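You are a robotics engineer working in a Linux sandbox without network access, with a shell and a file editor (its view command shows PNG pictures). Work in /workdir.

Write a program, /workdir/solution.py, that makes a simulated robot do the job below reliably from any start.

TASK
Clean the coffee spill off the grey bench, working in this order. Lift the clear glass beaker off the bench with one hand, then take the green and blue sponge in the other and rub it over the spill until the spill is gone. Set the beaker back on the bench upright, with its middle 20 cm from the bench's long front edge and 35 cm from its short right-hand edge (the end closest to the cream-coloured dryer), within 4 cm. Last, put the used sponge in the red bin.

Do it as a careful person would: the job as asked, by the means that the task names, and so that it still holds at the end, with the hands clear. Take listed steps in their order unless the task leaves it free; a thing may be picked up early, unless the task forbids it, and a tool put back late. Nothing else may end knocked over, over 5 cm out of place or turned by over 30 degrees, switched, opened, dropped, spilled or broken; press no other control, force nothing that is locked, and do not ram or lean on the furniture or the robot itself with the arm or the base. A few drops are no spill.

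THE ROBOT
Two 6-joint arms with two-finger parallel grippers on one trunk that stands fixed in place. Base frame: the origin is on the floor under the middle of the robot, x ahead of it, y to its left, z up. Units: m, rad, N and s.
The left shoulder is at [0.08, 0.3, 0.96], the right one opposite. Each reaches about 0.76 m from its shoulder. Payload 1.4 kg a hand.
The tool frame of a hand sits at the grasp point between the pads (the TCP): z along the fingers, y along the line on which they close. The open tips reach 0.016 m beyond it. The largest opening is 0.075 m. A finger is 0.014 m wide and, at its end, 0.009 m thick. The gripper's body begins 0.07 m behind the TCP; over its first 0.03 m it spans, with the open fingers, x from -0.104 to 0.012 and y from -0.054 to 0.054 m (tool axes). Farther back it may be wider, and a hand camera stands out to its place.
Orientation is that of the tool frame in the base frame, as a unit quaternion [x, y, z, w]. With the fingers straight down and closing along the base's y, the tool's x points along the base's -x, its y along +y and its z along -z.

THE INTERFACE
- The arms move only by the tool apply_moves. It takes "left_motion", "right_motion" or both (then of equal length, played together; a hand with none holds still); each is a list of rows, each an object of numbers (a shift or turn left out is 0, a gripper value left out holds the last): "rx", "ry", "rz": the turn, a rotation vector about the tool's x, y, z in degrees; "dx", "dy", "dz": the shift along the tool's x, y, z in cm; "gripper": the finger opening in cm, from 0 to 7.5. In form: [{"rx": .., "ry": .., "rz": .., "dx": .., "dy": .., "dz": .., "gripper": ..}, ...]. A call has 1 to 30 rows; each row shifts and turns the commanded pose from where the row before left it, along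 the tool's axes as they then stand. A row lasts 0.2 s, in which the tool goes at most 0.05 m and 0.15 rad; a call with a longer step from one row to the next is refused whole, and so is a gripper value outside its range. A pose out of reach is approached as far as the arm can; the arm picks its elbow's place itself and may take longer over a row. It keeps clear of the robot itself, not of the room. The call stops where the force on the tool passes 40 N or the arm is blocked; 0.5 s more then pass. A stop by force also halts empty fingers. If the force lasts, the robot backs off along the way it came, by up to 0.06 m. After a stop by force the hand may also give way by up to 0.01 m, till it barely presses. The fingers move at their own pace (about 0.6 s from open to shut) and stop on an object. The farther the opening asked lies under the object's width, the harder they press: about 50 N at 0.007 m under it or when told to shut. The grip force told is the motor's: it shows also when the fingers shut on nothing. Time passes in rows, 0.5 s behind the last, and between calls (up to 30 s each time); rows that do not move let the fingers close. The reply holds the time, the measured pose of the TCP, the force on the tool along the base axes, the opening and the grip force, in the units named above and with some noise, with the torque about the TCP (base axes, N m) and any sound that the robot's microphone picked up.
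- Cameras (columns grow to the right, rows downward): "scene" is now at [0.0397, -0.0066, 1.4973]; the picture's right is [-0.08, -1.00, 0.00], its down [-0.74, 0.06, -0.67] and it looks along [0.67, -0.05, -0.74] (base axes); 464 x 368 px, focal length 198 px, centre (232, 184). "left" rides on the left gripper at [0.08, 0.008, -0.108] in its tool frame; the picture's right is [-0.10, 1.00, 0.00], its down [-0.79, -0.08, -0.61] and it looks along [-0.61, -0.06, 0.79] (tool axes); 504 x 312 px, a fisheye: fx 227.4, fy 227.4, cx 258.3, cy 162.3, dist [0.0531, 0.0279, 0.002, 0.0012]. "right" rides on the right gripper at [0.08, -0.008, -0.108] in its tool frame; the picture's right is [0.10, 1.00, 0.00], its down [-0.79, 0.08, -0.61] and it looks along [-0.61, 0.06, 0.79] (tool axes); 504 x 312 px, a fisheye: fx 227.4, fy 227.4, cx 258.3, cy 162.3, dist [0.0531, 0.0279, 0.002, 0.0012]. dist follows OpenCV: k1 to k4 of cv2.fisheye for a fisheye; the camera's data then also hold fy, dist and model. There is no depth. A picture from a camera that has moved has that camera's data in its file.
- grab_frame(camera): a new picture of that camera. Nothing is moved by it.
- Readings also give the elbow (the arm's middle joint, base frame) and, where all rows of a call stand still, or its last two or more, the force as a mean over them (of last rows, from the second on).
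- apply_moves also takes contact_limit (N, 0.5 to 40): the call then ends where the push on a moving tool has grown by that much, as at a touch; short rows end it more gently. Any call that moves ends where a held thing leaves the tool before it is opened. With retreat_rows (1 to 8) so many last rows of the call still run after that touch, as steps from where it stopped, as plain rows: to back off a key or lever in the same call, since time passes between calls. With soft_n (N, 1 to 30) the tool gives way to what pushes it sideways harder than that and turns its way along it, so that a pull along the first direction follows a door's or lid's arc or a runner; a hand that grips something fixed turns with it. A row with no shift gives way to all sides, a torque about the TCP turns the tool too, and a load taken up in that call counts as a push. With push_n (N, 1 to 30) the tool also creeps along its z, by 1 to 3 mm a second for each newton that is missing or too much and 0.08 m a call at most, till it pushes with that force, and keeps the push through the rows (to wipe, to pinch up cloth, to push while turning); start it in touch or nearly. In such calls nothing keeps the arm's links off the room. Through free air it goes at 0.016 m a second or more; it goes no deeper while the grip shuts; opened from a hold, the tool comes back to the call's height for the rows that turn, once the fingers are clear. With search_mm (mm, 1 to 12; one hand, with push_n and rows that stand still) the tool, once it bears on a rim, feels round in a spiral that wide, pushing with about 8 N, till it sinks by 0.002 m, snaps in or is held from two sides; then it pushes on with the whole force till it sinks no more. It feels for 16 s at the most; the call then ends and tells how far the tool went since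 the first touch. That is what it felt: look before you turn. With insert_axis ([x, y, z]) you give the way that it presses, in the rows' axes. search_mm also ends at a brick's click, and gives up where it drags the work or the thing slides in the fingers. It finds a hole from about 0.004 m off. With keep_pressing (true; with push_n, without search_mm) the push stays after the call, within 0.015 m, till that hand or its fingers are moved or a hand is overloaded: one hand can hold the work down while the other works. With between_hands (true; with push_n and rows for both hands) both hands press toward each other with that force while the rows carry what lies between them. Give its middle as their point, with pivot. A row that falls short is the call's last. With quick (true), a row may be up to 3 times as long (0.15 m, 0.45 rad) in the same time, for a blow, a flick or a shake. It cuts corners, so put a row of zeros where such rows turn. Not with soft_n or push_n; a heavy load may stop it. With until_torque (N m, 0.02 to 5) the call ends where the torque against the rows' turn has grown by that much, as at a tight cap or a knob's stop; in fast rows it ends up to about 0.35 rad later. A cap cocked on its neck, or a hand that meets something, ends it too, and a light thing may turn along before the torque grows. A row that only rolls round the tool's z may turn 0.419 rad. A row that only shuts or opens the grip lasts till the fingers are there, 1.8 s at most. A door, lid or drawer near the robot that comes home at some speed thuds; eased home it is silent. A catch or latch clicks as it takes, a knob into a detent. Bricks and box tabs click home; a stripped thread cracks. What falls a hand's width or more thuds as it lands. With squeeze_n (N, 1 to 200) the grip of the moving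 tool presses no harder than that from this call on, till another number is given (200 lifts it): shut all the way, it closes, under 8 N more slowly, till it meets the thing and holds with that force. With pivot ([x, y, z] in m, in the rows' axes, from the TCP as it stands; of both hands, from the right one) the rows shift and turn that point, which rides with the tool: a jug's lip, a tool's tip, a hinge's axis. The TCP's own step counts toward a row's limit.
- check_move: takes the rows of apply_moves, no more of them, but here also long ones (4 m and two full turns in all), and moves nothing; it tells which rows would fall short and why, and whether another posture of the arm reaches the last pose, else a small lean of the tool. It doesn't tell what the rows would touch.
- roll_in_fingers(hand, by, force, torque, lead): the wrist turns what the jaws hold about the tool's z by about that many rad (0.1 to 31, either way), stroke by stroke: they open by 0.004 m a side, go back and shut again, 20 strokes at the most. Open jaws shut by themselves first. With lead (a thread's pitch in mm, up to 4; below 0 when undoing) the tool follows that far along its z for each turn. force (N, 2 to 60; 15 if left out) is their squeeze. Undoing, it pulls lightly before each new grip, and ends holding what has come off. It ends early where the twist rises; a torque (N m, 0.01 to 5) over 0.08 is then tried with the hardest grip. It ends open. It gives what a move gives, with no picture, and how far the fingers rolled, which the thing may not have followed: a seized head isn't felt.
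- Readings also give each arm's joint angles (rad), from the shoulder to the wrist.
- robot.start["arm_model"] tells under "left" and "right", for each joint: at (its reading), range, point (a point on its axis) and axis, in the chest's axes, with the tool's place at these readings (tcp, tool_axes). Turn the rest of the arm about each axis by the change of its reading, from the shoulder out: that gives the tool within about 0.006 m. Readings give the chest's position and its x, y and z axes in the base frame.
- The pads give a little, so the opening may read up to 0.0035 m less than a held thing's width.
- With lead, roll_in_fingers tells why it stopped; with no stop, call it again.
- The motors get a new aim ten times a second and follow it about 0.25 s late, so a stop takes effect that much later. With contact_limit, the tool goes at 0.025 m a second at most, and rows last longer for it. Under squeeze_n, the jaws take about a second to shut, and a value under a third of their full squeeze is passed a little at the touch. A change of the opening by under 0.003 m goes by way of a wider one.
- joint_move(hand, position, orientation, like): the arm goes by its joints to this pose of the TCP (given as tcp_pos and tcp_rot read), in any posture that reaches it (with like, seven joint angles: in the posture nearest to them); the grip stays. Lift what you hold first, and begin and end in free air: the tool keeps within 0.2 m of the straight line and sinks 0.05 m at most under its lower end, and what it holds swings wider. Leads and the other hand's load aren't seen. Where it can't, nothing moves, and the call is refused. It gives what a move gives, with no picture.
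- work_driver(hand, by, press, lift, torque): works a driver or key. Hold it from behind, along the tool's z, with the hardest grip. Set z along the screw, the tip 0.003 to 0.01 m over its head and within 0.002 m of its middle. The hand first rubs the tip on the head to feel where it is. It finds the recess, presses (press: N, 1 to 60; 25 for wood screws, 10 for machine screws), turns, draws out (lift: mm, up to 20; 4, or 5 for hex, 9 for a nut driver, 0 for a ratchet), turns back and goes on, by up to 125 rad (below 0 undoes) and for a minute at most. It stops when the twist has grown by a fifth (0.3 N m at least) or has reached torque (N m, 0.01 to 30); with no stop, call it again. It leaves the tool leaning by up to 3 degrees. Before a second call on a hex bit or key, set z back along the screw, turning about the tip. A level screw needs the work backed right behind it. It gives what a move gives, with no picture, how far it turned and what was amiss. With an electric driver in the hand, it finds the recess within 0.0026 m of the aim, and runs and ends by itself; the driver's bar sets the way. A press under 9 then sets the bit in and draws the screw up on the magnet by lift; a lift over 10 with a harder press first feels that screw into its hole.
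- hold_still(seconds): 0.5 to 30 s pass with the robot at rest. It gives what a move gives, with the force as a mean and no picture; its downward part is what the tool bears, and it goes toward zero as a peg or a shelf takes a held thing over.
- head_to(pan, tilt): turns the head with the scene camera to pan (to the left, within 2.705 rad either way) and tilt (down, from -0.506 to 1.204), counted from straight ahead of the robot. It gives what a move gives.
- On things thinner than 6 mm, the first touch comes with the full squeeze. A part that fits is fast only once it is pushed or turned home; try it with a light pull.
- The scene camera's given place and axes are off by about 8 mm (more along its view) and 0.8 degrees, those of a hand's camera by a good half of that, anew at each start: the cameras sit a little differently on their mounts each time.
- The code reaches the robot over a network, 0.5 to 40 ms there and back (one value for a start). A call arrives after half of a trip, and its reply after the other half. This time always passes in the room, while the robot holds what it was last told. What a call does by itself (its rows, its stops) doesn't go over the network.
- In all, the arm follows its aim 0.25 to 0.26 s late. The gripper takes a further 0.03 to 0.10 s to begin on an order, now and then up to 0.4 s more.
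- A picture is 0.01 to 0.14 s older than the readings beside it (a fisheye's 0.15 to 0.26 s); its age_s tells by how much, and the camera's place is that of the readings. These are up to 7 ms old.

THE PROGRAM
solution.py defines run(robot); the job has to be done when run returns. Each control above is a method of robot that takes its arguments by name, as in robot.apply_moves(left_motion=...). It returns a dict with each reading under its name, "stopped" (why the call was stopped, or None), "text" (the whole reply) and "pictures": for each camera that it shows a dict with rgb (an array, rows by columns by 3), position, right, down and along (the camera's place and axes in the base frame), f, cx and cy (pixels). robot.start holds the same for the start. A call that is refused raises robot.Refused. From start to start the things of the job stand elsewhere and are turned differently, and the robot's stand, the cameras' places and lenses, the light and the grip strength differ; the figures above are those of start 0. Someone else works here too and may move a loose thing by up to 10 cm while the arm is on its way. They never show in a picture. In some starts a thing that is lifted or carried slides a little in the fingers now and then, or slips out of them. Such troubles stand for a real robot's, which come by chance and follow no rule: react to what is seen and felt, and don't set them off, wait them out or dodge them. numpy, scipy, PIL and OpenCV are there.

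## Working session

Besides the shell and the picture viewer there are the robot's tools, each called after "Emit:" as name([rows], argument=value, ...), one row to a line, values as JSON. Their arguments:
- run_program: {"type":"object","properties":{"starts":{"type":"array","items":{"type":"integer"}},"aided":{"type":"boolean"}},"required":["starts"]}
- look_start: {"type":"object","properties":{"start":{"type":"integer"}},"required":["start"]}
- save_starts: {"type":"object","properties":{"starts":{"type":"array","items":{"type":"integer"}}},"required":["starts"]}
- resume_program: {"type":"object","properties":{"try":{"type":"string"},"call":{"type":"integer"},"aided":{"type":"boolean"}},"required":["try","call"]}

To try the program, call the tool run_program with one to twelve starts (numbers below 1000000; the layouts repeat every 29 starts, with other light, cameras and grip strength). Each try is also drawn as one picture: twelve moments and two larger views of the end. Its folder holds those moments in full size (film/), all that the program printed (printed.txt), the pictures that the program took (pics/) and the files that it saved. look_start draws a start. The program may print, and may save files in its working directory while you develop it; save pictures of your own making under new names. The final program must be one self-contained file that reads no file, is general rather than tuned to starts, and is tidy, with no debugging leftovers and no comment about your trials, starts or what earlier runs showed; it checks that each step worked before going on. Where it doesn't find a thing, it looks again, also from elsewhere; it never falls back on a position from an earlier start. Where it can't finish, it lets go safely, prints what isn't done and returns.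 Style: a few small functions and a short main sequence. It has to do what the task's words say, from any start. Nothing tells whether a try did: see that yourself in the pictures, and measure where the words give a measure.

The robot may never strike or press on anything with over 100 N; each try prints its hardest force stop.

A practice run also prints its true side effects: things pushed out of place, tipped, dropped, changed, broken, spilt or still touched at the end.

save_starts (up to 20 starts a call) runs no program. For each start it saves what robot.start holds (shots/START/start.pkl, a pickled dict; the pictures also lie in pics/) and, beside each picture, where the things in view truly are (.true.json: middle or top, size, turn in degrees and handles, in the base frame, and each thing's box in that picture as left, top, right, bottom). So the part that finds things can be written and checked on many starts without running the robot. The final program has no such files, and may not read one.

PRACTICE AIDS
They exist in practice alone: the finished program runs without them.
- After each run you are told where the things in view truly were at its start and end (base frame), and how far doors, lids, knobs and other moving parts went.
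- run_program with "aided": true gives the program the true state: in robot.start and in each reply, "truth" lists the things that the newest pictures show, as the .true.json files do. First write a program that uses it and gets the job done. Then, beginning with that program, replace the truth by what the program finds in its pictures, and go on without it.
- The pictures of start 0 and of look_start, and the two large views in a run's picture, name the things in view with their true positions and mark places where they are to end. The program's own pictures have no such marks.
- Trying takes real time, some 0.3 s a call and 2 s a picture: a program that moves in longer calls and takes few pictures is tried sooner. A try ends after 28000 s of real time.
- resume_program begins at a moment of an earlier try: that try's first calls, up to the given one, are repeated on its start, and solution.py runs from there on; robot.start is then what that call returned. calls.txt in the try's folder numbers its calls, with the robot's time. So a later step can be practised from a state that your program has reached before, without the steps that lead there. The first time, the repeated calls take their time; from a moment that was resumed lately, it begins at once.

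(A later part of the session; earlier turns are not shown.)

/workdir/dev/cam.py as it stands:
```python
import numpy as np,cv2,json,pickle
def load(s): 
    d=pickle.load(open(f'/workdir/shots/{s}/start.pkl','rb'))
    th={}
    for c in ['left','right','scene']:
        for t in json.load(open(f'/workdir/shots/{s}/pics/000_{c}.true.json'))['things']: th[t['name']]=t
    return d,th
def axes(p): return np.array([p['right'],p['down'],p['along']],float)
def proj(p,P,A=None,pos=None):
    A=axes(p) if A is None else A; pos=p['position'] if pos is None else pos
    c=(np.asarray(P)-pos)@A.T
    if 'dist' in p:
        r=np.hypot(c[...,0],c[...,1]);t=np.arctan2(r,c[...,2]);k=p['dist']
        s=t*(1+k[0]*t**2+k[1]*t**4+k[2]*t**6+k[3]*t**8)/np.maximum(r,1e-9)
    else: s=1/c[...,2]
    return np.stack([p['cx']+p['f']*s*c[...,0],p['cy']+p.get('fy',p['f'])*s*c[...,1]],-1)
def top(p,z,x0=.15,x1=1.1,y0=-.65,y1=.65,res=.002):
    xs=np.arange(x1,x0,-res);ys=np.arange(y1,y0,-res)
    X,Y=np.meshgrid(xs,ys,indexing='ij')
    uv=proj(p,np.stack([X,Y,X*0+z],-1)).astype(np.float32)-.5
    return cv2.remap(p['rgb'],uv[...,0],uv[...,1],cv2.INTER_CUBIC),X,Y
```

```bash
cd /workdir && cat dev/core.py
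```

```text
"""Lift the beaker, sponge up the coffee, set the beaker on its mark and put the sponge in the red bin.

The right hand holds the beaker by its rim and the left hand works the sponge. The scene camera finds
the things roughly, the hand cameras find them exactly. Lengths are in metres, angles in degrees, and
the place of a thing is [x, y, z, yaw].
"""

from collections import namedtuple

import cv2
import numpy as np
from scipy import ndimage, optimize, spatial
from scipy.spatial.transform import Rotation

BENCH = 0.80
FROM_FRONT, FROM_RIGHT = 0.20, 0.35
RIM_RADIUS, FOOT_RADIUS = 0.0335, 0.023
BEAKER = np.array([0.070, 0.070, 0.094])
SPONGE = np.array([0.090, 0.060, 0.032])
SCOURER = 0.008
BIN = np.array([0.140, 0.100, 0.050])
BOTTLE = np.array([0.110, 0.110, 0.230])
UP = np.array([0.0, 0.0, 1.0])
LIFT = 0.06
HEAD_TILT = 0.9
OPEN, PINCH_OPENING = 0.075, 0.04
UNUSED_REACH = 0.02  # an almost straight arm is not steady

# Tool frame: the hand camera's place and line of sight, the outline of a finger as that camera sees it (y from the jaw's
# face), and points on the open fingers, the gripper's body, the wrist and the camera.
CAMERA, SIGHT = np.array([0.08, 0, -0.108]), np.array([-0.61, 0, 0.79])
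FINGER = np.array([[-25.5, 0, -10.3], [-8.2, 0, 12.8], [4, 0, 16.4], [4, 3.4, 18.7], [6, 7, -10.5], [8, 14.7, -35.3]]) / 1000
HAND = np.array(
    [(x, side * y, 0.016 - 0.086 * k) for k in np.linspace(0, 1, 6) for side in (-1, 1)
     for x in (0.004 + 0.004 * k, -0.012 - 0.058 * k) for y in (0.0375, 0.043 + 0.022 * k)]
    + [(x, y, z) for x in (-0.104, -0.046, 0.012) for y in (-0.06, 0, 0.06) for z in (-0.07, -0.1)]
    + [(x, y, z) for x in (-0.1, -0.02) for y in (-0.04, 0.04) for z in (-0.15, -0.2, -0.25)]
    + [(x, y, z) for x in (0.065, 0.1) for y in (-0.025, 0.025) for z in (-0.128, -0.093)])

# The TCP looks from the lookout, looks again from the hover and then goes down to the point.
Approach = namedtuple("Approach", "lookout hover point axes tilt jaws")
# What a hand holds: how the hand stood when it took it, its middle in the tool frame, and the bench's height for that hand.
Hold = namedtuple("Hold", "tilt point axes offset bench")


class Trouble(Exception):
    """A step did not work and may be tried again."""


# ---------------------------------------------------------------- geometry

def heading(angle):
    angle = np.radians(angle)
    return np.stack([np.cos(angle), np.sin(angle), 0 * angle], -1)


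def turn(angle):
    return Rotation.from_rotvec(np.multiply.outer(np.radians(angle), UP)).as_matrix()


def orient(azimuth, tilt, roll=0):
    """Tool axes with the fingers tilted from straight down toward the azimuth."""
    angles = np.stack(np.broadcast_arrays(azimuth, 180.0 - tilt, roll), -1)
    return Rotation.from_euler("ZYZ", angles, degrees=True).as_matrix()


def level(point, height):
    return np.array([point[0], point[1], height])


def apart(a, b):
    return np.hypot(a[0] - b[0], a[1] - b[1])


def displacement(a, b):
    return apart(a, b) + 0.04 * abs(np.sin(np.radians(a[3] - b[3])))


def middle(points):
    return (points.min(0) + points.max(0)) / 2


def combinations(*ranges):
    return [grid.ravel() for grid in np.meshgrid(*ranges)]


def plane(centre, half, step, height=BENCH):
    xs, ys = (c + step * np.arange(-round(h / step), round(h / step) + 1) for c, h in zip(centre, half))
    return np.stack(np.broadcast_arrays(xs[:, None], ys, height), -1)


def box_points(size, low=0.001, rounding=0.006):
    arc = heading(np.arange(11.25, 360, 22.5))
    outline = np.sign(arc) * (size / 2 - rounding) + rounding * arc
    return np.concatenate([outline + UP * low, outline + UP * size[2]])


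def clearance(points, axes, bench, obstacles):
    """Room between the hand and the bench or the boxes (place, size) on it, for many poses."""
    hand = points[:, None] + HAND @ axes.transpose(0, 2, 1)
    room = hand[..., 2].min(1) - bench
    for place, size in obstacles:
        local = (hand - level(place, bench)) @ turn(place[3])
        room = np.minimum(room, (np.abs(local) - size * [0.5, 0.5, 1]).max(2).min(1))
    return room


# ---------------------------------------------------------------- seeing

class View:
    """A picture with its camera model, in log colours relative to the grey of the bench."""

    def __init__(self, picture):
        self.position = np.array(picture["position"], float)
        self.axes = np.array([picture[name] for name in ("right", "down", "along")], float)
        self.focal = np.array([picture["f"], picture.get("fy", picture["f"])])
        self.centre = np.array([picture["cx"], picture["cy"]]) - 0.5
        self.angles = np.linspace(0, 1.5, 1500)
        self.radii = np.tan(self.angles)
        if "dist" in picture:
            self.radii = self.angles * np.polyval([*picture["dist"][::-1], 1], self.angles ** 2)
        colour = np.log(picture["rgb"].astype(np.float32) + 6)
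        ground = self.on_plane(pixels_of(np.ones(colour.shape[:2])))
        grey = colour.reshape(-1, 3)
        plain = np.ptp(grey, axis=1) < 0.35
        ahead = plain & (np.abs(ground[:, :2] - [0.55, 0]) < [0.25, 0.4]).all(1)
        grey = grey[ahead if ahead.sum() > 2000 else plain]
        colour -= np.median(grey[grey[:, 1] >= np.median(grey[:, 1])], axis=0)
        self.light = colour.mean(2)
        self.red, self.blue = colour[..., 0] - colour[..., 1], colour[..., 2] - colour[..., 1]

    def pixels(self, points):
        local = (points - self.position) @ self.axes.T
        off = np.maximum(np.hypot(local[..., 0], local[..., 1]), 1e-9)
        scale = np.interp(np.arctan2(off, local[..., 2]), self.angles, self.radii) / off
        return self.centre + self.focal * local[..., :2] * scale[..., None]

    def rays(self, pixels):
        flat = (pixels - self.centre) / self.focal
        off = np.maximum(np.linalg.norm(flat, axis=-1, keepdims=True), 1e-9)
        angle = np.interp(off, self.radii, self.angles)
        return np.concatenate([flat / off * np.sin(angle), np.cos(angle)], -1) @ self.axes

    def on_plane(self, pixels, height=BENCH):
        rays = self.rays(pixels)
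        return self.position + rays * (height - self.position[2]) / np.minimum(rays[..., 2:], -1e-3)

    def sample(self, image, points):
        return read_pixels(image, self.pixels(points))

    def mask(self, colour):
        red, blue, light = (cv2.GaussianBlur(a, (0, 0), 0.6) for a in (self.red, self.blue, self.light))
        return {
            "green": (red < -0.2) & (blue < -0.1) & (blue < 0.35 * red) & (light > -1.7),
            "blue": (blue > 0.14) & (red < 0.05) & (light > -1.3),
            "red": (red > 0.55) & (blue > -0.55 * red),
            "orange": (red > 0.35) & (blue < -0.5) & (blue < -0.7 * red) & (light + red > -0.2),
            "brown": (red > 0.2) & (blue < -0.25) & (blue < -0.7 * red) & (light + red < -0.2),
        }[colour]


def read_pixels(image, pixels):
    return cv2.remap(image.astype(np.float32), pixels.astype(np.float32), None, cv2.INTER_LINEAR, borderValue=np.nan)


def pixels_of(mask):
    return np.argwhere(mask)[:, ::-1].astype(float)


def blobs(mask, least):
    labels, count = ndimage.label(mask, np.ones((3, 3)))
    sizes = np.bincount(labels.ravel())
    return [labels == k for k in sorted(range(1, count + 1), key=lambda k: -sizes[k]) if sizes[k] >= least]


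def on_bench(point):
    return 0.1 < point[0] < 0.95 and abs(point[1]) < 0.6


def outside(points, corners):
    """Signed distance of points from the convex hull of the corners."""
    sides = spatial.ConvexHull(corners, qhull_options="QJ").equations
    return (points @ sides[:, :2].T + sides[:, 2]).max(1)


def fit_outline(view, parts, covering, spot, near):
    """Fit (mask, model points) pairs by their outlines; gives the misfit in pixels and the place.

    The model may reach on behind covering things and the picture's border. A close view comes with the place
    near which the thing is expected, and gives its height too.
    """
    look = view.rays(pixels_of(parts[0][0]).mean(0))
    across = np.linalg.svd(look[None])[2][1:]
    covering = ndimage.binary_opening(covering & ~parts[0][0], np.ones((3, 3)))
    covering = ndimage.binary_dilation(covering, np.ones((3, 3)), iterations=3, border_value=1)

    def flatten(rays):
        return view.focal[0] * rays @ across.T / np.maximum(rays @ look, 0.02)[:, None]

    outlines, free = [], []
    for mask, _ in parts:
        rim = mask & ~ndimage.binary_erosion(mask)
        outline = flatten(view.rays(pixels_of(rim)))
        convex = outside(outline, outline) > -2
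        outlines.append(outline[convex])
        free.extend(~covering[rim][convex])

    def misfit(place):
        gaps = 0.45 + np.concatenate([outside(outline, flatten(model @ turn(place[3]).T + place[:3] - view.position))
                                      for outline, (_, model) in zip(outlines, parts)])
        return np.where(free, gaps, np.maximum(gaps, 0))

    starts = [[*spot[:2], BENCH, yaw] for yaw in (0, 45, 90, 135)] + ([] if near is None else [near])
    spread = [1, 1, 0.0002] if near is None else [0.02, 0.02, 0.012]

    def costs(place):
        return np.append(np.arcsinh(misfit(place)) * np.sqrt(20 / len(free)), (place - starts[-1])[:3] / spread)

    fits = [optimize.least_squares(costs, start, x_scale=[0.003, 0.003, 0.003, 3], max_nfev=40) for start in starts]
    place = min(fits, key=lambda fit: fit.cost).x
    return np.minimum(np.abs(misfit(place)), 4).sum() / sum(free) if np.mean(free) > 0.25 else np.inf, place


def best_fit(fits, limit):
    error, place = min(fits, key=lambda fit: fit[0], default=(np.inf, None))
    return place if error < limit else None


def find_sponge(view, near=None):
    green, blue = view.mask("green"), view.mask("blue")
    fits = []
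    for whole in blobs(ndimage.binary_closing(green | blue, iterations=2), 60):
        spot = view.on_plane(pixels_of(whole), BENCH + SPONGE[2] / 2)
        top = blobs(whole & green, 40)
        if top and (whole & blue).sum() > 3 and on_bench(spot.mean(0)) and np.ptp(spot, axis=0).max() > 0.05:
            parts = [(whole, box_points(SPONGE)), (top[0], box_points(SPONGE, SPONGE[2] - SCOURER))]
            fits.append(fit_outline(view, parts, view.light < -0.6, np.median(spot, axis=0), near))
    return best_fit(fits, 1.0 if near is None else 2.0)


def find_bin(view, near=None):
    covering = (view.light < -0.6) | (view.light > 0.25) | view.mask("green") | view.mask("blue")
    fits = []
    for whole in blobs(ndimage.binary_closing(view.mask("red")), 150):
        spot = view.on_plane(pixels_of(whole), BENCH + BIN[2] / 2)
        if on_bench(np.median(spot, axis=0)) and np.ptp(spot, axis=0).max() > 0.07:
            fits.append(fit_outline(view, [(whole, box_points(BIN))], covering, np.median(spot, axis=0), near))
    return best_fit(fits, 1.2)


def find_bottle(view):
    for blob in blobs(ndimage.binary_opening(view.mask("orange")), 100):
        spot = view.on_plane(pixels_of(blob))
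        foot = spot[np.linalg.norm(spot - view.position, axis=1).argmin()]
        if on_bench(foot):
            azimuth = np.degrees(np.arctan2(*(foot - view.position)[1::-1]))
            return np.append(foot + 0.035 * heading(azimuth), 0)


def find_spill(view):
    """Points of the bench that the coffee covers."""
    bottle = ndimage.binary_dilation(ndimage.binary_opening(view.mask("orange"), iterations=2), iterations=3)
    for blob in blobs(view.mask("brown") & ~bottle, 30):
        spot = view.on_plane(pixels_of(blob))
        if on_bench(spot.mean(0)) and 0.04 < np.ptp(spot, axis=0).max() < 0.2:
            return spot


def find_stains(view, centre, radius, least):
    """Points near the centre that are browner than the bench around them by the given amount."""
    points = plane(centre, [radius + 0.02] * 2, 0.002, centre[2])
    distance = np.linalg.norm(points - centre, axis=-1)
    red, blue = (view.sample(cv2.GaussianBlur(channel, (0, 0), 1.5), points) for channel in (view.red, view.blue))
    red, blue = (np.nan_to_num(tint - np.nanmedian(tint[distance > radius])) for tint in (red, blue))
    stained = (red - blue > least) & (blue < -0.5 * red) & (distance < radius)
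    return points[ndimage.binary_opening(stained, np.ones((2, 2)))]


def find_filled_bin(view):
    """The bin's place, if something that is not red fills a good part of its mouth."""
    place = find_bin(view)
    if place is not None:
        mouth = plane((0, 0), BIN[:2] / 2 - 0.018, 0.004, 0.045) @ turn(place[3]).T + place[:3]
        return place if np.mean(view.sample(view.red, mouth) < 0.2) > 0.25 else None


def ring_scores(view, centre, half, step, height, radius, gap):
    """For each point of a level grid, how much of a dark ring is drawn around it."""
    pad = int(np.ceil((radius + gap) / step)) + 1
    points = plane(centre, np.add(half, pad * step), step, height)
    light = view.sample(view.light, points)

    def at(shift):
        i, j = np.round(shift[:2] / step).astype(int) + pad
        return light[i:i + light.shape[0] - 2 * pad, j:j + light.shape[1] - 2 * pad]

    dips = (np.minimum(at(way * (radius - gap)), at(way * (radius + gap))) - at(way * radius)
            for way in heading(np.arange(0, 360, 10.0)))
    return points[pad:-pad, pad:-pad], sum(np.clip(np.nan_to_num(dip) / 0.15, -1, 1) for dip in dips) / 36


def find_beaker(view, near=None):
    """The place of the upright beaker, from the dark rings of its foot and its rim; anywhere, or finely near a place."""
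    close = near is not None
    centre, half, step, gap = (near, (0.12, 0.12), 0.001, 0.0045) if close else ((0.48, -0.08), (0.36, 0.52), 0.002, 0.0075)
    feet, foot = ring_scores(view, centre, half, step, BENCH + 0.002, FOOT_RADIUS, gap + 0.001)
    foot_near = ndimage.maximum_filter(foot, 21) if close else np.maximum(foot, 0)  # glare may hide the foot
    best, place = 0.9 if close else 0.6, None
    for rise in np.arange(-0.012, 0.013, 0.002) if close else [0]:
        _, rim = ring_scores(view, centre, half, step, BENCH + BEAKER[2] + rise, RIM_RADIUS, gap)
        score = foot_near + (rim if close else ndimage.maximum_filter(rim, 3))
        if score.max() > best:
            best, place = score.max(), np.array([*feet.reshape(-1, 3)[score.argmax(), :2], BENCH + rise, 0])
    return place


def find_edge(view, inside, outward, span):
    """Distance from a point of the bench to the first long straight edge in the outward direction."""
    steps = np.arange(0.04, 0.7, 0.002)
    shares = []
    for azimuth in outward + np.arange(-3, 3.1, 1.0):
        points = inside + steps[:, None, None] * heading(azimuth) + np.arange(*span, 0.002)[:, None] * heading(azimuth + 90)
        flat = np.stack([view.sample(channel, points) for channel in (view.light, view.red, view.blue)])
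        across, along = (np.linalg.norm(ndimage.gaussian_filter(flat, (0, 1, 3), order), axis=0) for order in ((0, 1, 0), (0, 0, 1)))
        edge = np.nan_to_num(across - 3 * along)
< truncated lines 327-558 >
... position that sets it down."""
        swing = np.arange(-90, 91, 10.0)
        axes = orient(self.reach.azimuth(spot) + swing, self.hold.tilt)
        points = spot - axes @ self.hold.offset
        points[:, 2] = self.hold.point[2]
        best = self.choose((swing / 45) ** 2, axes, [points + lift / 2 * UP], self.hold.bench, obstacles)
        self.go(points[best] + lift * UP, axes=axes[best], step=0.02)
        return points[best]

    def take(self, approach, place, size, squeeze):
        """Go down from the hover, close the jaws and note how the thing lies in the hand."""
        self.settle(approach.point, 0.003)
        self.set_jaws(0, squeeze_n=squeeze)
        if not self.grips():
            raise Trouble(f"the {self.side} fingers closed on nothing")
        offset = (place[:3] + UP * size[2] / 2 - self.tcp) @ approach.axes
        self.hold = Hold(approach.tilt, self.tcp, approach.axes, offset, place[2])

    def put_down(self, point, opening):
        """From above the point, ease the held thing onto the bench, let go and lift the hand clear."""
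        self.go(point + 0.02 * UP, step=0.015)
        self.go(level(self.aim + point - self.tcp, point[2] + 0.02), step=0.01)
        self.go(level(self.aim, point[2] - 0.012), step=0.006)
        self.release(opening)
        self.go(self.aim + 0.09 * UP, step=0.015)


# ---------------------------------------------------------------- planning

def plan_pinch(arm, beaker, mark, obstacles):
    """Pinch of the beaker's rim, tilted just enough that the mark can be reached too."""
    swing, side, tilt = combinations(np.arange(-90, 91, 10.0), [-1, 1], np.arange(25, 43, 2.5))
    azimuth, height = arm.reach.azimuth(beaker) + swing, BEAKER[2] - 0.015
    axes = orient(azimuth, tilt)
    points = beaker[:3] + height * UP + RIM_RADIUS * side[:, None] * axes[..., 1] - 0.009 * heading(azimuth)
    hovers = points + 0.045 * UP - 0.012 * heading(azimuth)
    lookouts = beaker[:3] + UP * BEAKER[2] / 2 - axes @ [0.025, 0, 0.1]
    at_mark = arm.reach.slack(mark + (height + LIFT / 2) * UP, orient(arm.reach.azimuth(mark), tilt))
    cost = tilt / 10 + (swing / 60) ** 2 - 0.1 * side + 500 * np.maximum(-at_mark, 0)
    best = arm.choose(cost, axes, [points, hovers, lookouts], beaker[2], obstacles, 0.03)
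    return Approach(lookouts[best], hovers[best], points[best], axes[best], tilt[best], PINCH_OPENING)


def plan_sponge_grip(arm, sponge, spill, obstacles):
    """Grip across the sponge; the farther the spill, the more tilted and the nearer to the sponge's end."""
    flip, tilt = combinations([0, 180], np.arange(30, 48.1, 1.5))
    behind = np.interp(tilt, [30, 45], [0.015, 0.038])[:, None]
    axes = orient(sponge[3] + flip, tilt)
    points = sponge[:3] + 0.027 * UP - behind * heading(sponge[3] + flip)
    lookouts = sponge[:3] + UP * SPONGE[2] / 2 - axes @ [0.018, 0, 0.075]
    azimuth = arm.reach.azimuth(middle(spill))
    far_side = spill[(spill @ heading(azimuth)).argmax()] + 0.027 * UP
    at_spill = arm.reach.slack(far_side - (behind + 0.025) * heading(azimuth), orient(azimuth, tilt))
    cost = tilt / 10 + 200 * np.maximum(0.004 - at_spill, 0)
    best = arm.choose(cost, axes, [points, lookouts + 0.02 * UP], sponge[2], obstacles, 0.008)
    return Approach(lookouts[best], points[best] + 0.03 * UP, points[best], axes[best], tilt[best], OPEN)


def plan_strokes(stains, axes, hold):
    """Sideways strokes over the stains, first over their near side and then over their far side."""
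    across = axes[:, 1]
    ahead = np.cross(across, UP)
    along, sideways = stains @ ahead, stains @ across
    lanes = np.sort([along.min() + 0.025, along.max() - 0.02]) if np.ptp(along) > 0.045 else [along.mean()] * 2
    ends = middle(sideways) + np.array([-1, 1]) * max(np.ptp(sideways) / 2 + 0.005, 0.035)
    path = [(lanes[0], ends.mean())] + [(lane, end) for lane in lanes for end in [*ends, *ends]] + [(lanes[1], ends.mean())]
    return np.array([level(a * ahead + b * across - axes @ hold.offset, hold.point[2]) for a, b in path])


def plan_drop(arm, bin_place, obstacles):
    """Pose that leaves the held sponge the most room in the bin's mouth, as low and as level as may be."""
    swing, tilt, roll = combinations(np.arange(-90, 91, 7.5), np.arange(25, 86, 5.0), np.arange(-75, 76, 7.5))
    axes = orient(arm.reach.azimuth(bin_place) + swing, tilt, roll)
    sponge_axes = turn(bin_place[3]).T @ axes @ orient(0, arm.hold.tilt).T
    extent = np.abs(sponge_axes) @ (SPONGE / 2 - 0.006) + 0.006
    margin = BIN[:2] / 2 - 0.003 - extent[:, :2]
    fitting = np.flatnonzero(margin.min(1) > 0.004)
    k, long_share, short_share, height = combinations(fitting, [0, 1], [0, 1], np.arange(0.055, 0.11, 0.005))
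    nearer = np.sign((arm.reach.foot - bin_place[:3]) @ turn(bin_place[3]))[:2]
    shift = np.maximum(margin[k] - 0.011, 0) * np.c_[long_share, short_share] * nearer
    points = bin_place[:3] + np.c_[shift, height] @ turn(bin_place[3]).T - axes[k] @ arm.hold.offset
    cost = (-200 * np.minimum(margin[k] - np.abs(shift), 0.017).sum(1) + 30 * height + 2.4 * axes[k, 2, 1] ** 2
            + 2 * sponge_axes[k, 2, 0] ** 2 + 80 * np.maximum(0.015 - arm.reach.slack(points, axes[k]), 0))
    rise = np.maximum(BIN[2] + 0.02 + extent[k, 2] - height, 0.01)
    likely = np.argsort(cost)[:5000]
    cost, points, axes, tilt = cost[likely], points[likely], axes[k[likely]], tilt[k[likely]]
    hovers = points + rise[likely, None] * UP
    lookouts = hovers + 0.02 * UP - 0.06 * (axes @ SIGHT) * [1, 1, 0]
    best = arm.choose(cost, axes, [points, hovers, lookouts], bin_place[2], [(bin_place, BIN), *obstacles], 0.012)
    return Approach(lookouts[best], hovers[best], points[best], axes[best], tilt[best], None)


# ---------------------------------------------------------------- the job

class Job:
    """The steps of the job, each of which raises Trouble if it did not work and can then be run again."""

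    def __init__(self, robot):
        self.robot = robot
        readings = dict(robot.start)
        self.left, self.right = Arm(robot, readings, "left"), Arm(robot, readings, "right")
        self.spill = self.mark = self.wet = None
        self.shift = np.zeros(4)  # from places in the scene camera's view to places that the hands work with
        self.things = {}

    def views(self):
        """Views of the bench: from the head, then with the head turned, then from above by each free hand."""
        yield View(self.robot.grab_frame(camera="scene")["pictures"]["scene"])
        for pan in (-0.3, 0.3):
            self.robot.head_to(pan=pan, tilt=HEAD_TILT)
            view = View(self.robot.grab_frame(camera="scene")["pictures"]["scene"])
            self.robot.head_to(pan=0, tilt=HEAD_TILT)
            yield view
        for arm in (self.left, self.right):
            if not arm.hold:
                point = np.array([0.42, arm.reach.foot[1] / 2, 1.04])
                arm.go(point, axes=orient(arm.reach.azimuth(point), 25), step=0.04)
                view = arm.look()
                view.position -= self.shift[:3]
                self.park(arm)
                yield view

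    def search(self, name, find):
        for view in self.views():
            found = find(view)
            if found is not None:
                self.note_obstacles(view)
                return found
        raise Trouble(f"{name} was not found")

    def note_obstacles(self, view):
        for name, place, size in (("bin", find_bin(view), BIN), ("bottle", find_bottle(view), BOTTLE)):
            if place is not None:
                self.things[name] = place + self.shift, size

    def obstacles(self, *but):
        return [thing for name, thing in self.things.items() if name not in but]

    def park(self, arm):
        """Take an empty hand out to its side, clear of the work and of the scene camera's view."""
        point = np.array([0.2, np.sign(arm.reach.foot[1]) * 0.58, 0.98])
        arm.rise(0.95)
        arm.go(point, axes=orient(arm.reach.azimuth(point), 15), step=0.04, jaws=OPEN)

    def close_in(self, arm, place, plan, find):
        """Go to just above a thing, looking after each move, until it lies where the hand expects it."""
        near = False
        for _ in range(8):
            approach = plan(place)
            if near:
                arm.go(approach.hover, axes=approach.axes, step=0.02, jaws=approach.jaws)
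                arm.settle(approach.hover, 0.006)
            else:
                if approach.lookout[2] < 0.92:
                    arm.go(level(approach.lookout, 0.93), axes=approach.axes)
                arm.go(approach.lookout, axes=approach.axes)
            expected, place = place, find(arm.look(), place)
            if place is None:
                raise Trouble(f"the {arm.side} hand's camera does not show what it went for")
            if near and displacement(place, expected) < 0.009:
                return place, approach._replace(point=approach.point + (place - expected)[:3])
            near = displacement(place, expected) < 0.03
        raise Trouble("the thing does not stay in its place")

    def survey(self):
        self.robot.head_to(pan=0, tilt=HEAD_TILT)
        self.park(self.left)
        self.park(self.right)
        self.spill = self.search("the spill", find_spill)
        self.mark = self.search("the bench's corner", lambda view: find_mark(view, middle(self.spill)))

    def lift_beaker(self):
        arm = self.right
        if arm.hold:
            return
        self.things.pop("beaker", None)
        seen = self.search("the beaker", find_beaker)

        def find(view, near):
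            place = find_beaker(view, near)
            if place is not None and apart(place, seen) < 0.04:
                self.shift[:2] = (place - seen)[:2]
            return place

        beaker, approach = self.close_in(
            arm, seen + self.shift, lambda place: plan_pinch(arm, place, self.mark + self.shift[:3], self.obstacles()), find)
        arm.take(approach, beaker, BEAKER, squeeze=25)
        arm.go(arm.aim + (LIFT + 0.01) * UP, step=0.012)

    def take_sponge(self):
        arm = self.left
        if arm.hold:
            return
        sponge, approach = self.close_in(
            arm, self.search("the sponge", find_sponge) + self.shift,
            lambda place: plan_sponge_grip(arm, place, self.spill + self.shift[:3], self.obstacles()), find_sponge)
        arm.take(approach, sponge, SPONGE, squeeze=6)
        arm.go(level(arm.aim, 0.91), step=0.015)

    def look_for_stains(self, centre, radius, least):
        arm = self.left
        azimuth = arm.reach.azimuth(centre)
        arm.go(level(centre - 0.05 * heading(azimuth), arm.hold.bench + 0.105), axes=orient(azimuth, 45), step=0.025)
        return find_stains(arm.look(), level(centre, arm.hold.bench), radius, least)

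    def rub(self, stains, press):
        arm = self.left
        axes = orient(arm.reach.azimuth(middle(stains)), arm.hold.tilt)
        path = plan_strokes(stains, axes, arm.hold)
        arm.go(path[0] + 0.04 * UP, axes=axes, step=0.02)
        arm.go(path[0] + 0.012 * UP, step=0.02)
        lag = np.clip(arm.tcp[2] - arm.aim[2], 0, 0.012)
        for point in path:
            arm.go(point - (lag + press) * UP, step=0.02)
            if not self.right.grips():
                raise Trouble("the beaker has slipped out")
        arm.go(arm.aim + 0.07 * UP, step=0.02)

    def wipe(self):
        self.lift_beaker()
        self.right.carry(self.mark + self.shift[:3] + [-0.07, -0.21, 0], LIFT, self.obstacles())
        self.take_sponge()
        if self.wet is None:
            wet = self.look_for_stains(middle(self.spill) + self.shift[:3], 0.11, 0.4)
            if len(wet) < 300:
                raise Trouble("the hand camera does not show the spill")
            self.wet = wet
        stains = self.wet
        for attempt in range(6):
            self.rub(stains, 0.012 + 0.002 * attempt)
            stains = self.look_for_stains(middle(self.wet), 0.085, 0.08)
            if len(stains) < 3:
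                if attempt:
                    return
                stains = self.wet
        raise Trouble("some coffee is left")

    def clear_left_hand(self):
        if self.left.hold:
            self.left.carry(np.array([self.mark[0] - 0.06, 0.46, BENCH]), 0.085, self.obstacles())
        else:
            self.park(self.left)

    def set_beaker(self):
        arm = self.right
        self.clear_left_hand()
        self.lift_beaker()
        arm.put_down(arm.carry(self.mark + self.shift[:3], LIFT, self.obstacles()), PINCH_OPENING)
        self.park(arm)
        beaker = self.search("the beaker", find_beaker)
        self.things["beaker"] = beaker + self.shift, BEAKER
        if apart(beaker, self.mark) > 0.02:
            raise Trouble("the beaker stands off its mark")

    def bin_sponge(self):
        arm = self.left
        if not arm.hold:
            self.take_sponge()
            self.clear_left_hand()
        _, approach = self.close_in(
            arm, self.search("the red bin", find_bin) + self.shift,
            lambda place: plan_drop(arm, place, self.obstacles("bin")), find_bin)
        arm.settle(approach.point, 0.005)
        arm.release()
        arm.go(arm.aim + 0.05 * UP, step=0.02)
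        self.park(arm)
        self.search("the sponge in the bin", find_filled_bin)

    def back_off(self):
        """After a trouble: lift what is still held, and take empty hands away."""
        self.left.pause(1)
        for arm, opening in ((self.left, OPEN), (self.right, PINCH_OPENING)):
            if arm.hold and arm.grips():
                arm.go(level(arm.aim, max(arm.hold.point[2] + LIFT, arm.tcp[2])), step=0.015)
            else:
                arm.release(opening)
                self.park(arm)
            arm.renew_aim()
        if self.left.hold:
            self.clear_left_hand()

    def let_go(self):
        """Put what is still held back where it was taken, and take the hands away."""
        for arm, opening in ((self.left, OPEN), (self.right, PINCH_OPENING)):
            if arm.hold:
                arm.go(arm.hold.point + LIFT * UP, axes=arm.hold.axes, step=0.02)
                arm.put_down(arm.hold.point, opening)
            self.park(arm)


def persist(job, step, tries=5):
    for attempt in range(tries):
        try:
            if attempt:
                job.back_off()
            step()
            return True
        except Trouble as trouble:
            print(f"{step.__name__}: {trouble}")
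    return False


def run(robot):
    job = Job(robot)
    steps = [(job.survey, "finding the spill"), (job.wipe, "wiping up the spill"),
             (job.set_beaker, "setting the beaker on its mark"), (job.bin_sponge, "putting the sponge in the red bin")]
    while steps and persist(job, steps[0][0]):
        steps.pop(0)
    if steps:
        persist(job, job.let_go)
        print("Not done:", "; ".join(name for _, name in steps))
```

```bash
cd /workdir && cat dev/tail.py; cat dev/mk.sh; cat dev/rep.py; ls runs | tail -30
```

```text
# ======== practice-only logging ========
import pickle as _pk, traceback as _tb, sys as _sys
np.set_printoptions(precision=4, suppress=True, linewidth=200)
class _Proxy:
    def __init__(s, r):
        s.r = r; s.start = r.start; s.Refused = r.Refused; s.log = [dict(r.start, call='start')]; s.last = r.start; s.seen = {}
    def __getattr__(s, n):
        def f(**k):
            o = getattr(s.r, n)(**k)
            st = [x.name for x in _tb.extract_stack()[:-1] if x.name not in ('play', '<lambda>')][-3:]
            s.last = {**s.last, 'pictures': {}, 'stopped': None, **o}
            s.log.append(dict(s.last, call=n, where=st, args=k)); l = s.last
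            if n == 'apply_moves':
                h = 'left' if 'left_motion' in k else 'right'
                a = getattr(_J[0], h)
                print('%3d t%5.1f %s %s n%d tcp %s err %s w %.4f g %.1f F %s %s' % (len(s.log) - 1, l['time'], '>'.join(st), h[0], len(k[h + '_motion']), np.array(l[h + '_tcp_pos']), ((l[h + '_tcp_pos'] - a.aim) * 1000).round(), l[h + '_gripper_width'], l[h + '_grasp_force'], l[h + '_wrist_force'], o['stopped'] or ''), *[x for x in o['text'].split('\n') if any(w in x.lower() for w in ('sound', 'short', 'reach', 'heard'))])
            elif n != 'hold_still':
                print('%3d %s %s %s' % (len(s.log) - 1, '>'.join(st), n, k))
            if n == 'grab_frame':
                for t in o.get('truth', []):
                    if t['name'] in ('sponge', 'lab beaker', 'reject bin'):
                        v = (t['centre'], t.get('yaw'), t.get('tilt'))
                        if s.seen.get(t['name']) != v: print('        TRUE', t['name'], *v, *[('held', ((np.array(v[0]) - a.tcp) * 1000).round(), 'read-true', ((a.tcp + Rotation.from_rotvec(turn(a.reach.azimuth(a.tcp)) @ a.reach.lean).apply(a.axes @ a.hold.offset) - v[0]) * 1000).round()) for a in [{'sponge': _J[0].left, 'lab beaker': _J[0].right}.get(t['name'])] if a and a.hold])
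                        s.seen[t['name']] = v
            return o
        return f
def _wrap(n):
    g = globals()[n]
    def f(*a, **k):
        o = g(*a, **k)
        if _tb.extract_stack()[-2].name == 'note_obstacles' and len(_J[0].things) == 2: return o
        if n in ('find_stains', 'find_spill') and o is not None: print('      ', n, len(o), middle(o)[:2] if len(o) else '', np.ptp(o, axis=0)[:2] if len(o) else '')
        elif n == 'find_lean': print('      ', n, np.degrees(o).round(1))
        elif n == 'find_layout': print('      ', n, o and (middle(o[0]), np.ptp(o[0], axis=0), o[1]))
        elif n.startswith('plan_') and n != 'plan_strokes':
            e = Rotation.from_matrix(o.axes).as_euler('ZYZ', degrees=True)
            print('      ', n, o.point, 'az %.0f tilt %.1f roll %.0f slack %.3f' % (e[0], 180 - e[1], e[2], a[0].reach.slack(o.point, o.axes)))
        else: print('      ', n, o)
        return o
    globals()[n] = f
for _n in [n for n in list(globals()) if n.startswith(('find_', 'plan_', 'sponge_in')) and n not in ('find_edge', 'plan_strokes')]: _wrap(_n)
_J = []; _init = Job.__init__
def _i(s, r): _J[:] = [s]; _init(s, r)
Job.__init__ = _i
_run = run
def run(robot):
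    p = _Proxy(robot)
    try: _run(p)
    finally:
        j = _J[0]; print('shift', j.shift, 'mounts', [a.mounts[a.mount_scores.argmax()] for a in (j.left, j.right)], 'lean', np.degrees(j.left.reach.lean), np.degrees(j.right.reach.lean))
        _pk.dump(p.log, open('log.pkl', 'wb'))
cd /workdir; cat dev/core.py dev/tail.py > solution.py
"""short report of runs: python3 dev/rep.py 019"""
import sys,glob,pickle,re,json,numpy as np
sys.path.insert(0,'/workdir/dev')
from cam import load
def goal(s):
    k=s%29;k=44 if k==15 else k
    d,th=load(k)
    if 'pass bin' in th:return np.array(th['pass bin']['centre'][:2])-[.16,.617]
    if 'alcohol spray bottle' in th:return np.array(th['alcohol spray bottle']['centre'][:2])-[.17,-.27]
for pat in sys.argv[1:]:
  for r in sorted(glob.glob(f'/workdir/runs/{pat}*')):
    s=int(r.split('start')[1]);t=open(r+'/printed.txt').read()
    print(r[14:],'layout',s%29,'goal',goal(s),'stains',re.findall(r'find_stains (\d+)',t),[l[:110] for l in t.split('\n') if re.match('[a-zA-Z]',l) and not l.startswith('shift')])
    try:L=pickle.load(open(r+'/log.pkl','rb'))
    except Exception: continue
    print('    elbow min L %.2f R %.2f'%tuple(min(l[h+'_joint angles'][3] for l in L) for h in('left','right')),'sounds',[(i,x) for i,l in enumerate(L) if l['call']!='grab_frame' for x in l.get('text','').split('\n') if re.search('sound|heard|thud|microph',x)][:6])
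014_start2
014_start7
015_start11
016_start11
017_start11
018_start1
018_start11
018_start16
018_start25
018_start4
019_start37
019_start38
019_start40
019_start41
019_start46
019_start48
019_start52
019_start53
019_start54
019_start55
019_start56
019_start57
020_start41
021_start41
022_start41
023_start41
024_start41
025_start41
026_start41
027_start41
```

```bash
cd /workdir && sed -n 322,562p dev/core.py
```

```text
        points = inside + steps[:, None, None] * heading(azimuth) + np.arange(*span, 0.002)[:, None] * heading(azimuth + 90)
        flat = np.stack([view.sample(channel, points) for channel in (view.light, view.red, view.blue)])
        across, along = (np.linalg.norm(ndimage.gaussian_filter(flat, (0, 1, 3), order), axis=0) for order in ((0, 1, 0), (0, 0, 1)))
        edge = np.nan_to_num(across - 3 * along)
        crest = (edge >= ndimage.maximum_filter1d(edge, 3, axis=0)) & (edge > 0.008)
        shares.append(ndimage.maximum_filter1d(crest.astype(float), 3, axis=0).mean(1))
    share = np.max(shares, axis=0)
    peaks = np.flatnonzero((share > 0.65) & (share >= ndimage.maximum_filter1d(share, 5)))
    return steps[peaks[0]] if len(peaks) else None


def find_mark(view, inside):
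    """Where the beaker belongs, measured from the bench's front and right-hand edges."""
    front, right = find_edge(view, inside, 180, (-0.3, 0.2)), find_edge(view, inside, -90, (-0.15, 0.25))
    if front and right:
        return inside + [FROM_FRONT - front, FROM_RIGHT - right, 0]


def find_lean(view, expected):
    """The turn that squares a hand camera's view with the room, most of whose straight lines follow the base axes."""
    ends = cv2.createLineSegmentDetector().detect(np.clip(70 * (view.light + 2.6), 0, 255).astype(np.uint8))[0]
    ends = np.reshape([] if ends is None else ends, (-1, 2, 2)).astype(float)
    column, row = (ends.mean(1) - view.centre).T
    length = np.linalg.norm(ends[:, 0] - ends[:, 1], axis=1)
    on_gripper = (np.abs(column) < 175) & (row > 0.9 * np.maximum(np.abs(column) - 70, 0) - 37)
    used = (length > 10) & ~on_gripper & (np.hypot(column, row) < 250)
    normals = np.cross(view.rays(ends[used, 0]), view.rays(ends[used, 1]))
    normals /= np.linalg.norm(normals, axis=1, keepdims=True)
    lean = expected
    for step, count, blur in ((0.02, 8, 0.03), (0.005, 4, 0.017)):
        turns = lean + np.stack(combinations(*[step * np.arange(-count, count + 1)] * 3), -1)
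        off = np.abs(Rotation.from_rotvec(turns).as_matrix() @ normals.T).min(1)
        score = (np.exp(-(off / blur) ** 2) @ length[used] + 1) * np.exp(-((turns - expected) ** 2).sum(1) / 0.3 ** 2)
        lean = turns[score.argmax()]
    return lean


def finger_scores(view, tcp, axes, width, offsets):
    """How well the open fingers match the picture if the camera sits off its given place by each offset."""
    line = np.concatenate([np.linspace(a, b, 7)[1:] for a, b in zip(FINGER, FINGER[1:])]).reshape(-1, 6, 3) + [0, width / 2, 0]
    score = 0
    for side in (1, -1):
        points = tcp + (line * [1, side, 1]) @ axes.T
        normal = np.diff(view.pixels(points), axis=1).reshape(-1, 2)[:, ::-1] * [side, -side]
        normal *= 1.5 / np.linalg.norm(normal, axis=1, keepdims=True)
        pixels = view.pixels(points[:, :-1].reshape(-1, 3) - (offsets @ axes.T)[:, None])
        contrast = read_pixels(view.light, pixels + normal) - read_pixels(view.light, pixels - normal)
        score = score + np.tanh(contrast / 0.4).mean(1)
    return score


# ---------------------------------------------------------------- moving

class Reach:
    """Closed-form kinematics of one arm, to tell which poses it can take."""

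    def __init__(self, model, chest):
        used = [0, 1, 3, 4, 5, 6]
        point = np.array(model["point"])[used] + chest
        tcp, tool = np.array(model["tcp"]) + chest, np.array(model["tool_axes"]).T
        wrist = point[5] + tool[:, 2] * ((point[4] - point[5]) @ tool[:, 2])
        self.foot = level(point[0], point[1, 2])
        self.shoulder = np.linalg.norm(point[1] - self.foot)
        self.links = np.linalg.norm(np.diff([*point[1:4], wrist], axis=0), axis=1)
        self.wrist = (wrist - tcp) @ tool
        self.limits = np.array(model["range"])[used]
        self.limits[1:4] += (self.joints(tcp, tool)[0] - np.array(model["at"])[used])[1:4, None]
        self.limits[4] -= np.pi / 2
        self.lean = np.zeros(3)  # turn from the hand as it is read to the hand as it is, with the arm pointing ahead

    def as_read(self, points, axes):
        """The axes to command, so that the hand truly takes the given ones."""
        swing = turn(self.azimuth(points))
        return Rotation.from_rotvec(-swing @ self.lean).as_matrix() @ axes

    def joints(self, points, axes):
        wrist = points + axes @ self.wrist - self.foot
        yaw = np.arctan2(wrist[..., 1], wrist[..., 0])
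        side = np.einsum("...i,...ij->...j", heading(np.degrees(yaw) + 90), axes)
        dip = np.arctan2(-axes[..., 2, 2], (axes[..., 2] * heading(np.degrees(yaw))).sum(-1))
        upper, fore, hand = self.links
        x = np.hypot(wrist[..., 0], wrist[..., 1]) - self.shoulder - hand * np.cos(dip)
        z = wrist[..., 2] + hand * np.sin(dip)
        elbow = np.arccos(np.clip((x * x + z * z - upper ** 2 - fore ** 2) / (2 * upper * fore), -1, 1))
        shoulder = -np.arctan2(z, x) - np.arctan2(fore * np.sin(elbow), upper + fore * np.cos(elbow))
        angles = [yaw, shoulder, elbow, dip - shoulder - elbow,
                  np.arcsin(np.clip(side[..., 2], -1, 1)), np.arctan2(side[..., 0], side[..., 1])]
        return np.stack(angles, -1), upper + fore - UNUSED_REACH - np.hypot(x, z)

    def slack(self, points, axes):
        """Roughly how far the poses lie inside the arm's reach and its joints' ranges, and off its shoulder."""
        angles, stretch = self.joints(points, self.as_read(points, axes))
        room = np.minimum(angles - self.limits[:, 0], self.limits[:, 1] - angles)
        return np.min([stretch, 0.15 * room[..., [1, 3, 4, 5]].min(-1), self.radius(points + axes @ CAMERA) - 0.06], axis=0)

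    def nearest(self, point, axes):
        """The point, drawn in toward the shoulder if the arm cannot stretch that far."""
        for _ in range(4):
            point = point + min(self.joints(point, axes)[1], 0) * heading(self.azimuth(point))
        return point

    def path(self, start, end, shares):
        """Points on the line from start to end, pushed outward where it would graze the shoulder."""
        points = start + shares[:, None] * (end - start)
        radius = self.radius(points)
        wanted = np.minimum(radius[0] + shares * (radius[-1] - radius[0]), 0.28)
        return points + np.maximum(wanted - radius, 0)[:, None] * heading(self.azimuth(points))

    def radius(self, points):
        return np.linalg.norm((points - self.foot)[..., :2], axis=-1)

    def azimuth(self, points):
        return np.degrees(np.arctan2(points[..., 1] - self.foot[1], points[..., 0] - self.foot[0]))


class Arm:
    """One arm with its gripper and camera. It keeps track of the commanded pose, which rows are relative to."""

    def __init__(self, robot, readings, side):
        self.robot, self.readings, self.side = robot, readings, side
        self.reach = Reach(robot.start["arm_model"][side], np.array(robot.start["chest position"]))
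        self.aim, self.aim_axes = self.tcp, self.axes
        self.hold = None
        shifts = np.stack(combinations(np.arange(-12, 13), np.arange(-12, 13), np.arange(-20, 21, 2)), -1) / 1000
        self.mounts = shifts @ View(robot.start["pictures"][side]).axes @ self.axes
        self.mount_scores = np.zeros(len(shifts))

    @property
    def tcp(self):
        return np.array(self.readings[self.side + "_tcp_pos"])

    @property
    def axes(self):
        return Rotation.from_quat(self.readings[self.side + "_tcp_rot"]).as_matrix()

    @property
    def width(self):
        return self.readings[self.side + "_gripper_width"]

    def grips(self):
        return self.width > 0.003 and self.readings[self.side + "_grasp_force"] > 2

    def play(self, rows, **options):
        for first in range(0, len(rows), 30):
            try:
                reply = self.robot.apply_moves(**{self.side + "_motion": rows[first:first + 30]}, **options)
            except self.robot.Refused as refusal:
                reply = {"stopped": str(refusal)}
            self.readings.update(reply)
            if reply["stopped"] or "out of reach" in reply["text"]:
                missed = np.linalg.norm(self.aim - self.tcp)
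                self.aim, self.aim_axes = self.tcp, self.axes
                if reply["stopped"] or missed > 0.03:
                    raise Trouble(reply["stopped"] or f"the {self.side} hand fell short of its aim")
        if self.hold and not self.grips():
            raise Trouble(f"the {self.side} hand has lost what it held")

    def go(self, point, axes=None, step=0.03, jaws=None):
        """Move to the point and turn to the axes, easing in and out so that the soft arm does not swing."""
        axes = self.aim_axes if axes is None else self.reach.as_read(point, axes)
        point = self.reach.nearest(point, axes)
        length = 10 * np.linalg.norm(np.diff(self.reach.path(self.aim, point, np.linspace(0, 1, 11)), axis=0), axis=1).max()
        swing = Rotation.from_matrix(self.aim_axes.T @ axes).as_rotvec()
        bend = np.abs(self.reach.joints(point, axes)[0] - self.reach.joints(self.aim, self.aim_axes)[0])[2]
        count = int(1.3 * max(length / step, np.linalg.norm(swing) / min(4 * step, 0.12), bend / 0.1)) + 4
        shares = np.sin(np.linspace(0, np.pi / 2, count + 1)) ** 2
        rows = []
        for shift, share in zip(np.diff(self.reach.path(self.aim, point, shares), axis=0), np.diff(shares)):
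            values = [*(100 * shift @ self.aim_axes), *np.degrees(share * swing)]
            rows.append(dict(zip(("dx", "dy", "dz", "rx", "ry", "rz"), values)))
            self.aim_axes = self.aim_axes @ Rotation.from_rotvec(share * swing).as_matrix()
        self.aim = point
        if jaws:
            rows[0]["gripper"] = 100 * jaws
        self.play(rows)

    def settle(self, point, within):
        """Shift the command until the soft arm has got to the point."""
        for gain in (1, 0.8, 0.6, 0.6):
            if np.linalg.norm(point - self.tcp) < within:
                break
            self.go(self.aim + gain * (point - self.tcp), step=0.01)
            if self.tcp[2] - max(point[2], self.aim[2]) > 0.02:
                raise Trouble(f"something is in the way of the {self.side} hand")
        if np.linalg.norm(point - self.tcp) > within + 0.012:
            raise Trouble(f"the {self.side} hand does not get to its place")

    def renew_aim(self):
        """Command the aim anew as a whole pose, since a stop leaves it known only roughly."""
        try:
            self.readings.update(self.robot.joint_move(
                hand=self.side, position=list(self.aim), orientation=list(Rotation.from_matrix(self.aim_axes).as_quat()),
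                like=self.readings[self.side + "_joint angles"]))
        except self.robot.Refused as refusal:
            print(refusal)

    def rise(self, height):
        if self.tcp[2] < height - 0.015:
            self.go(level(self.aim, height), step=0.02)

    def pause(self, seconds):
        self.readings.update(self.robot.hold_still(seconds=seconds))

    def set_jaws(self, width, **options):
        self.play([{"gripper": 100 * width}, {}, {}], **options)

    def release(self, width=OPEN):
        self.hold = None
        self.set_jaws(width)

    def look(self):
        """A hand camera view, shifted by where the open fingers appear and turned square with the room."""
        self.pause(0.5)
        view = View(self.robot.grab_frame(camera=self.side)["pictures"][self.side])
        if self.width > 0.07:
            self.mount_scores += finger_scores(view, self.tcp, self.axes, self.width, self.mounts)
        if self.mount_scores.any():
            view.position += self.axes @ self.mounts[self.mount_scores.argmax()]
        swing = turn(self.reach.azimuth(self.tcp))
        lean = find_lean(view, swing @ self.reach.lean)
        self.reach.lean, square = lean @ swing, Rotation.from_rotvec(lean)
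        view.position, view.axes = self.tcp + square.apply(view.position - self.tcp), square.apply(view.axes)
        return view

    def choose(self, cost, axes, stops, bench, obstacles, room=0.02):
        """Index of the cheapest pose, among those that are reachable and clear at all of the stops."""
        slack = np.min([self.reach.slack(points, axes) for points in stops], axis=0)
        clear = np.min([clearance(points, axes, bench, obstacles) for points in stops], axis=0)
        swing = Rotation.from_matrix(self.aim_axes.T @ axes).magnitude()
        best = np.argmin(cost + 0.2 * swing + 500 * np.maximum(0.006 - slack, 0) + 200 * np.maximum(room - clear, 0))
        if slack[best] < -0.02 or clear[best] < -0.005:
            raise Trouble(f"no free pose within reach of the {self.side} arm")
        return best

    def carry(self, spot, lift, obstacles):
        """Bring the held thing over the spot, at an easy azimuth; gives the TCP position that sets it down."""
        swing = np.arange(-90, 91, 10.0)
        axes = orient(self.reach.azimuth(spot) + swing, self.hold.tilt)
        points = spot - axes @ self.hold.offset
        points[:, 2] = self.hold.point[2]
        best = self.choose((swing / 45) ** 2, axes, [points + lift / 2 * UP], self.hold.bench, obstacles)
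```

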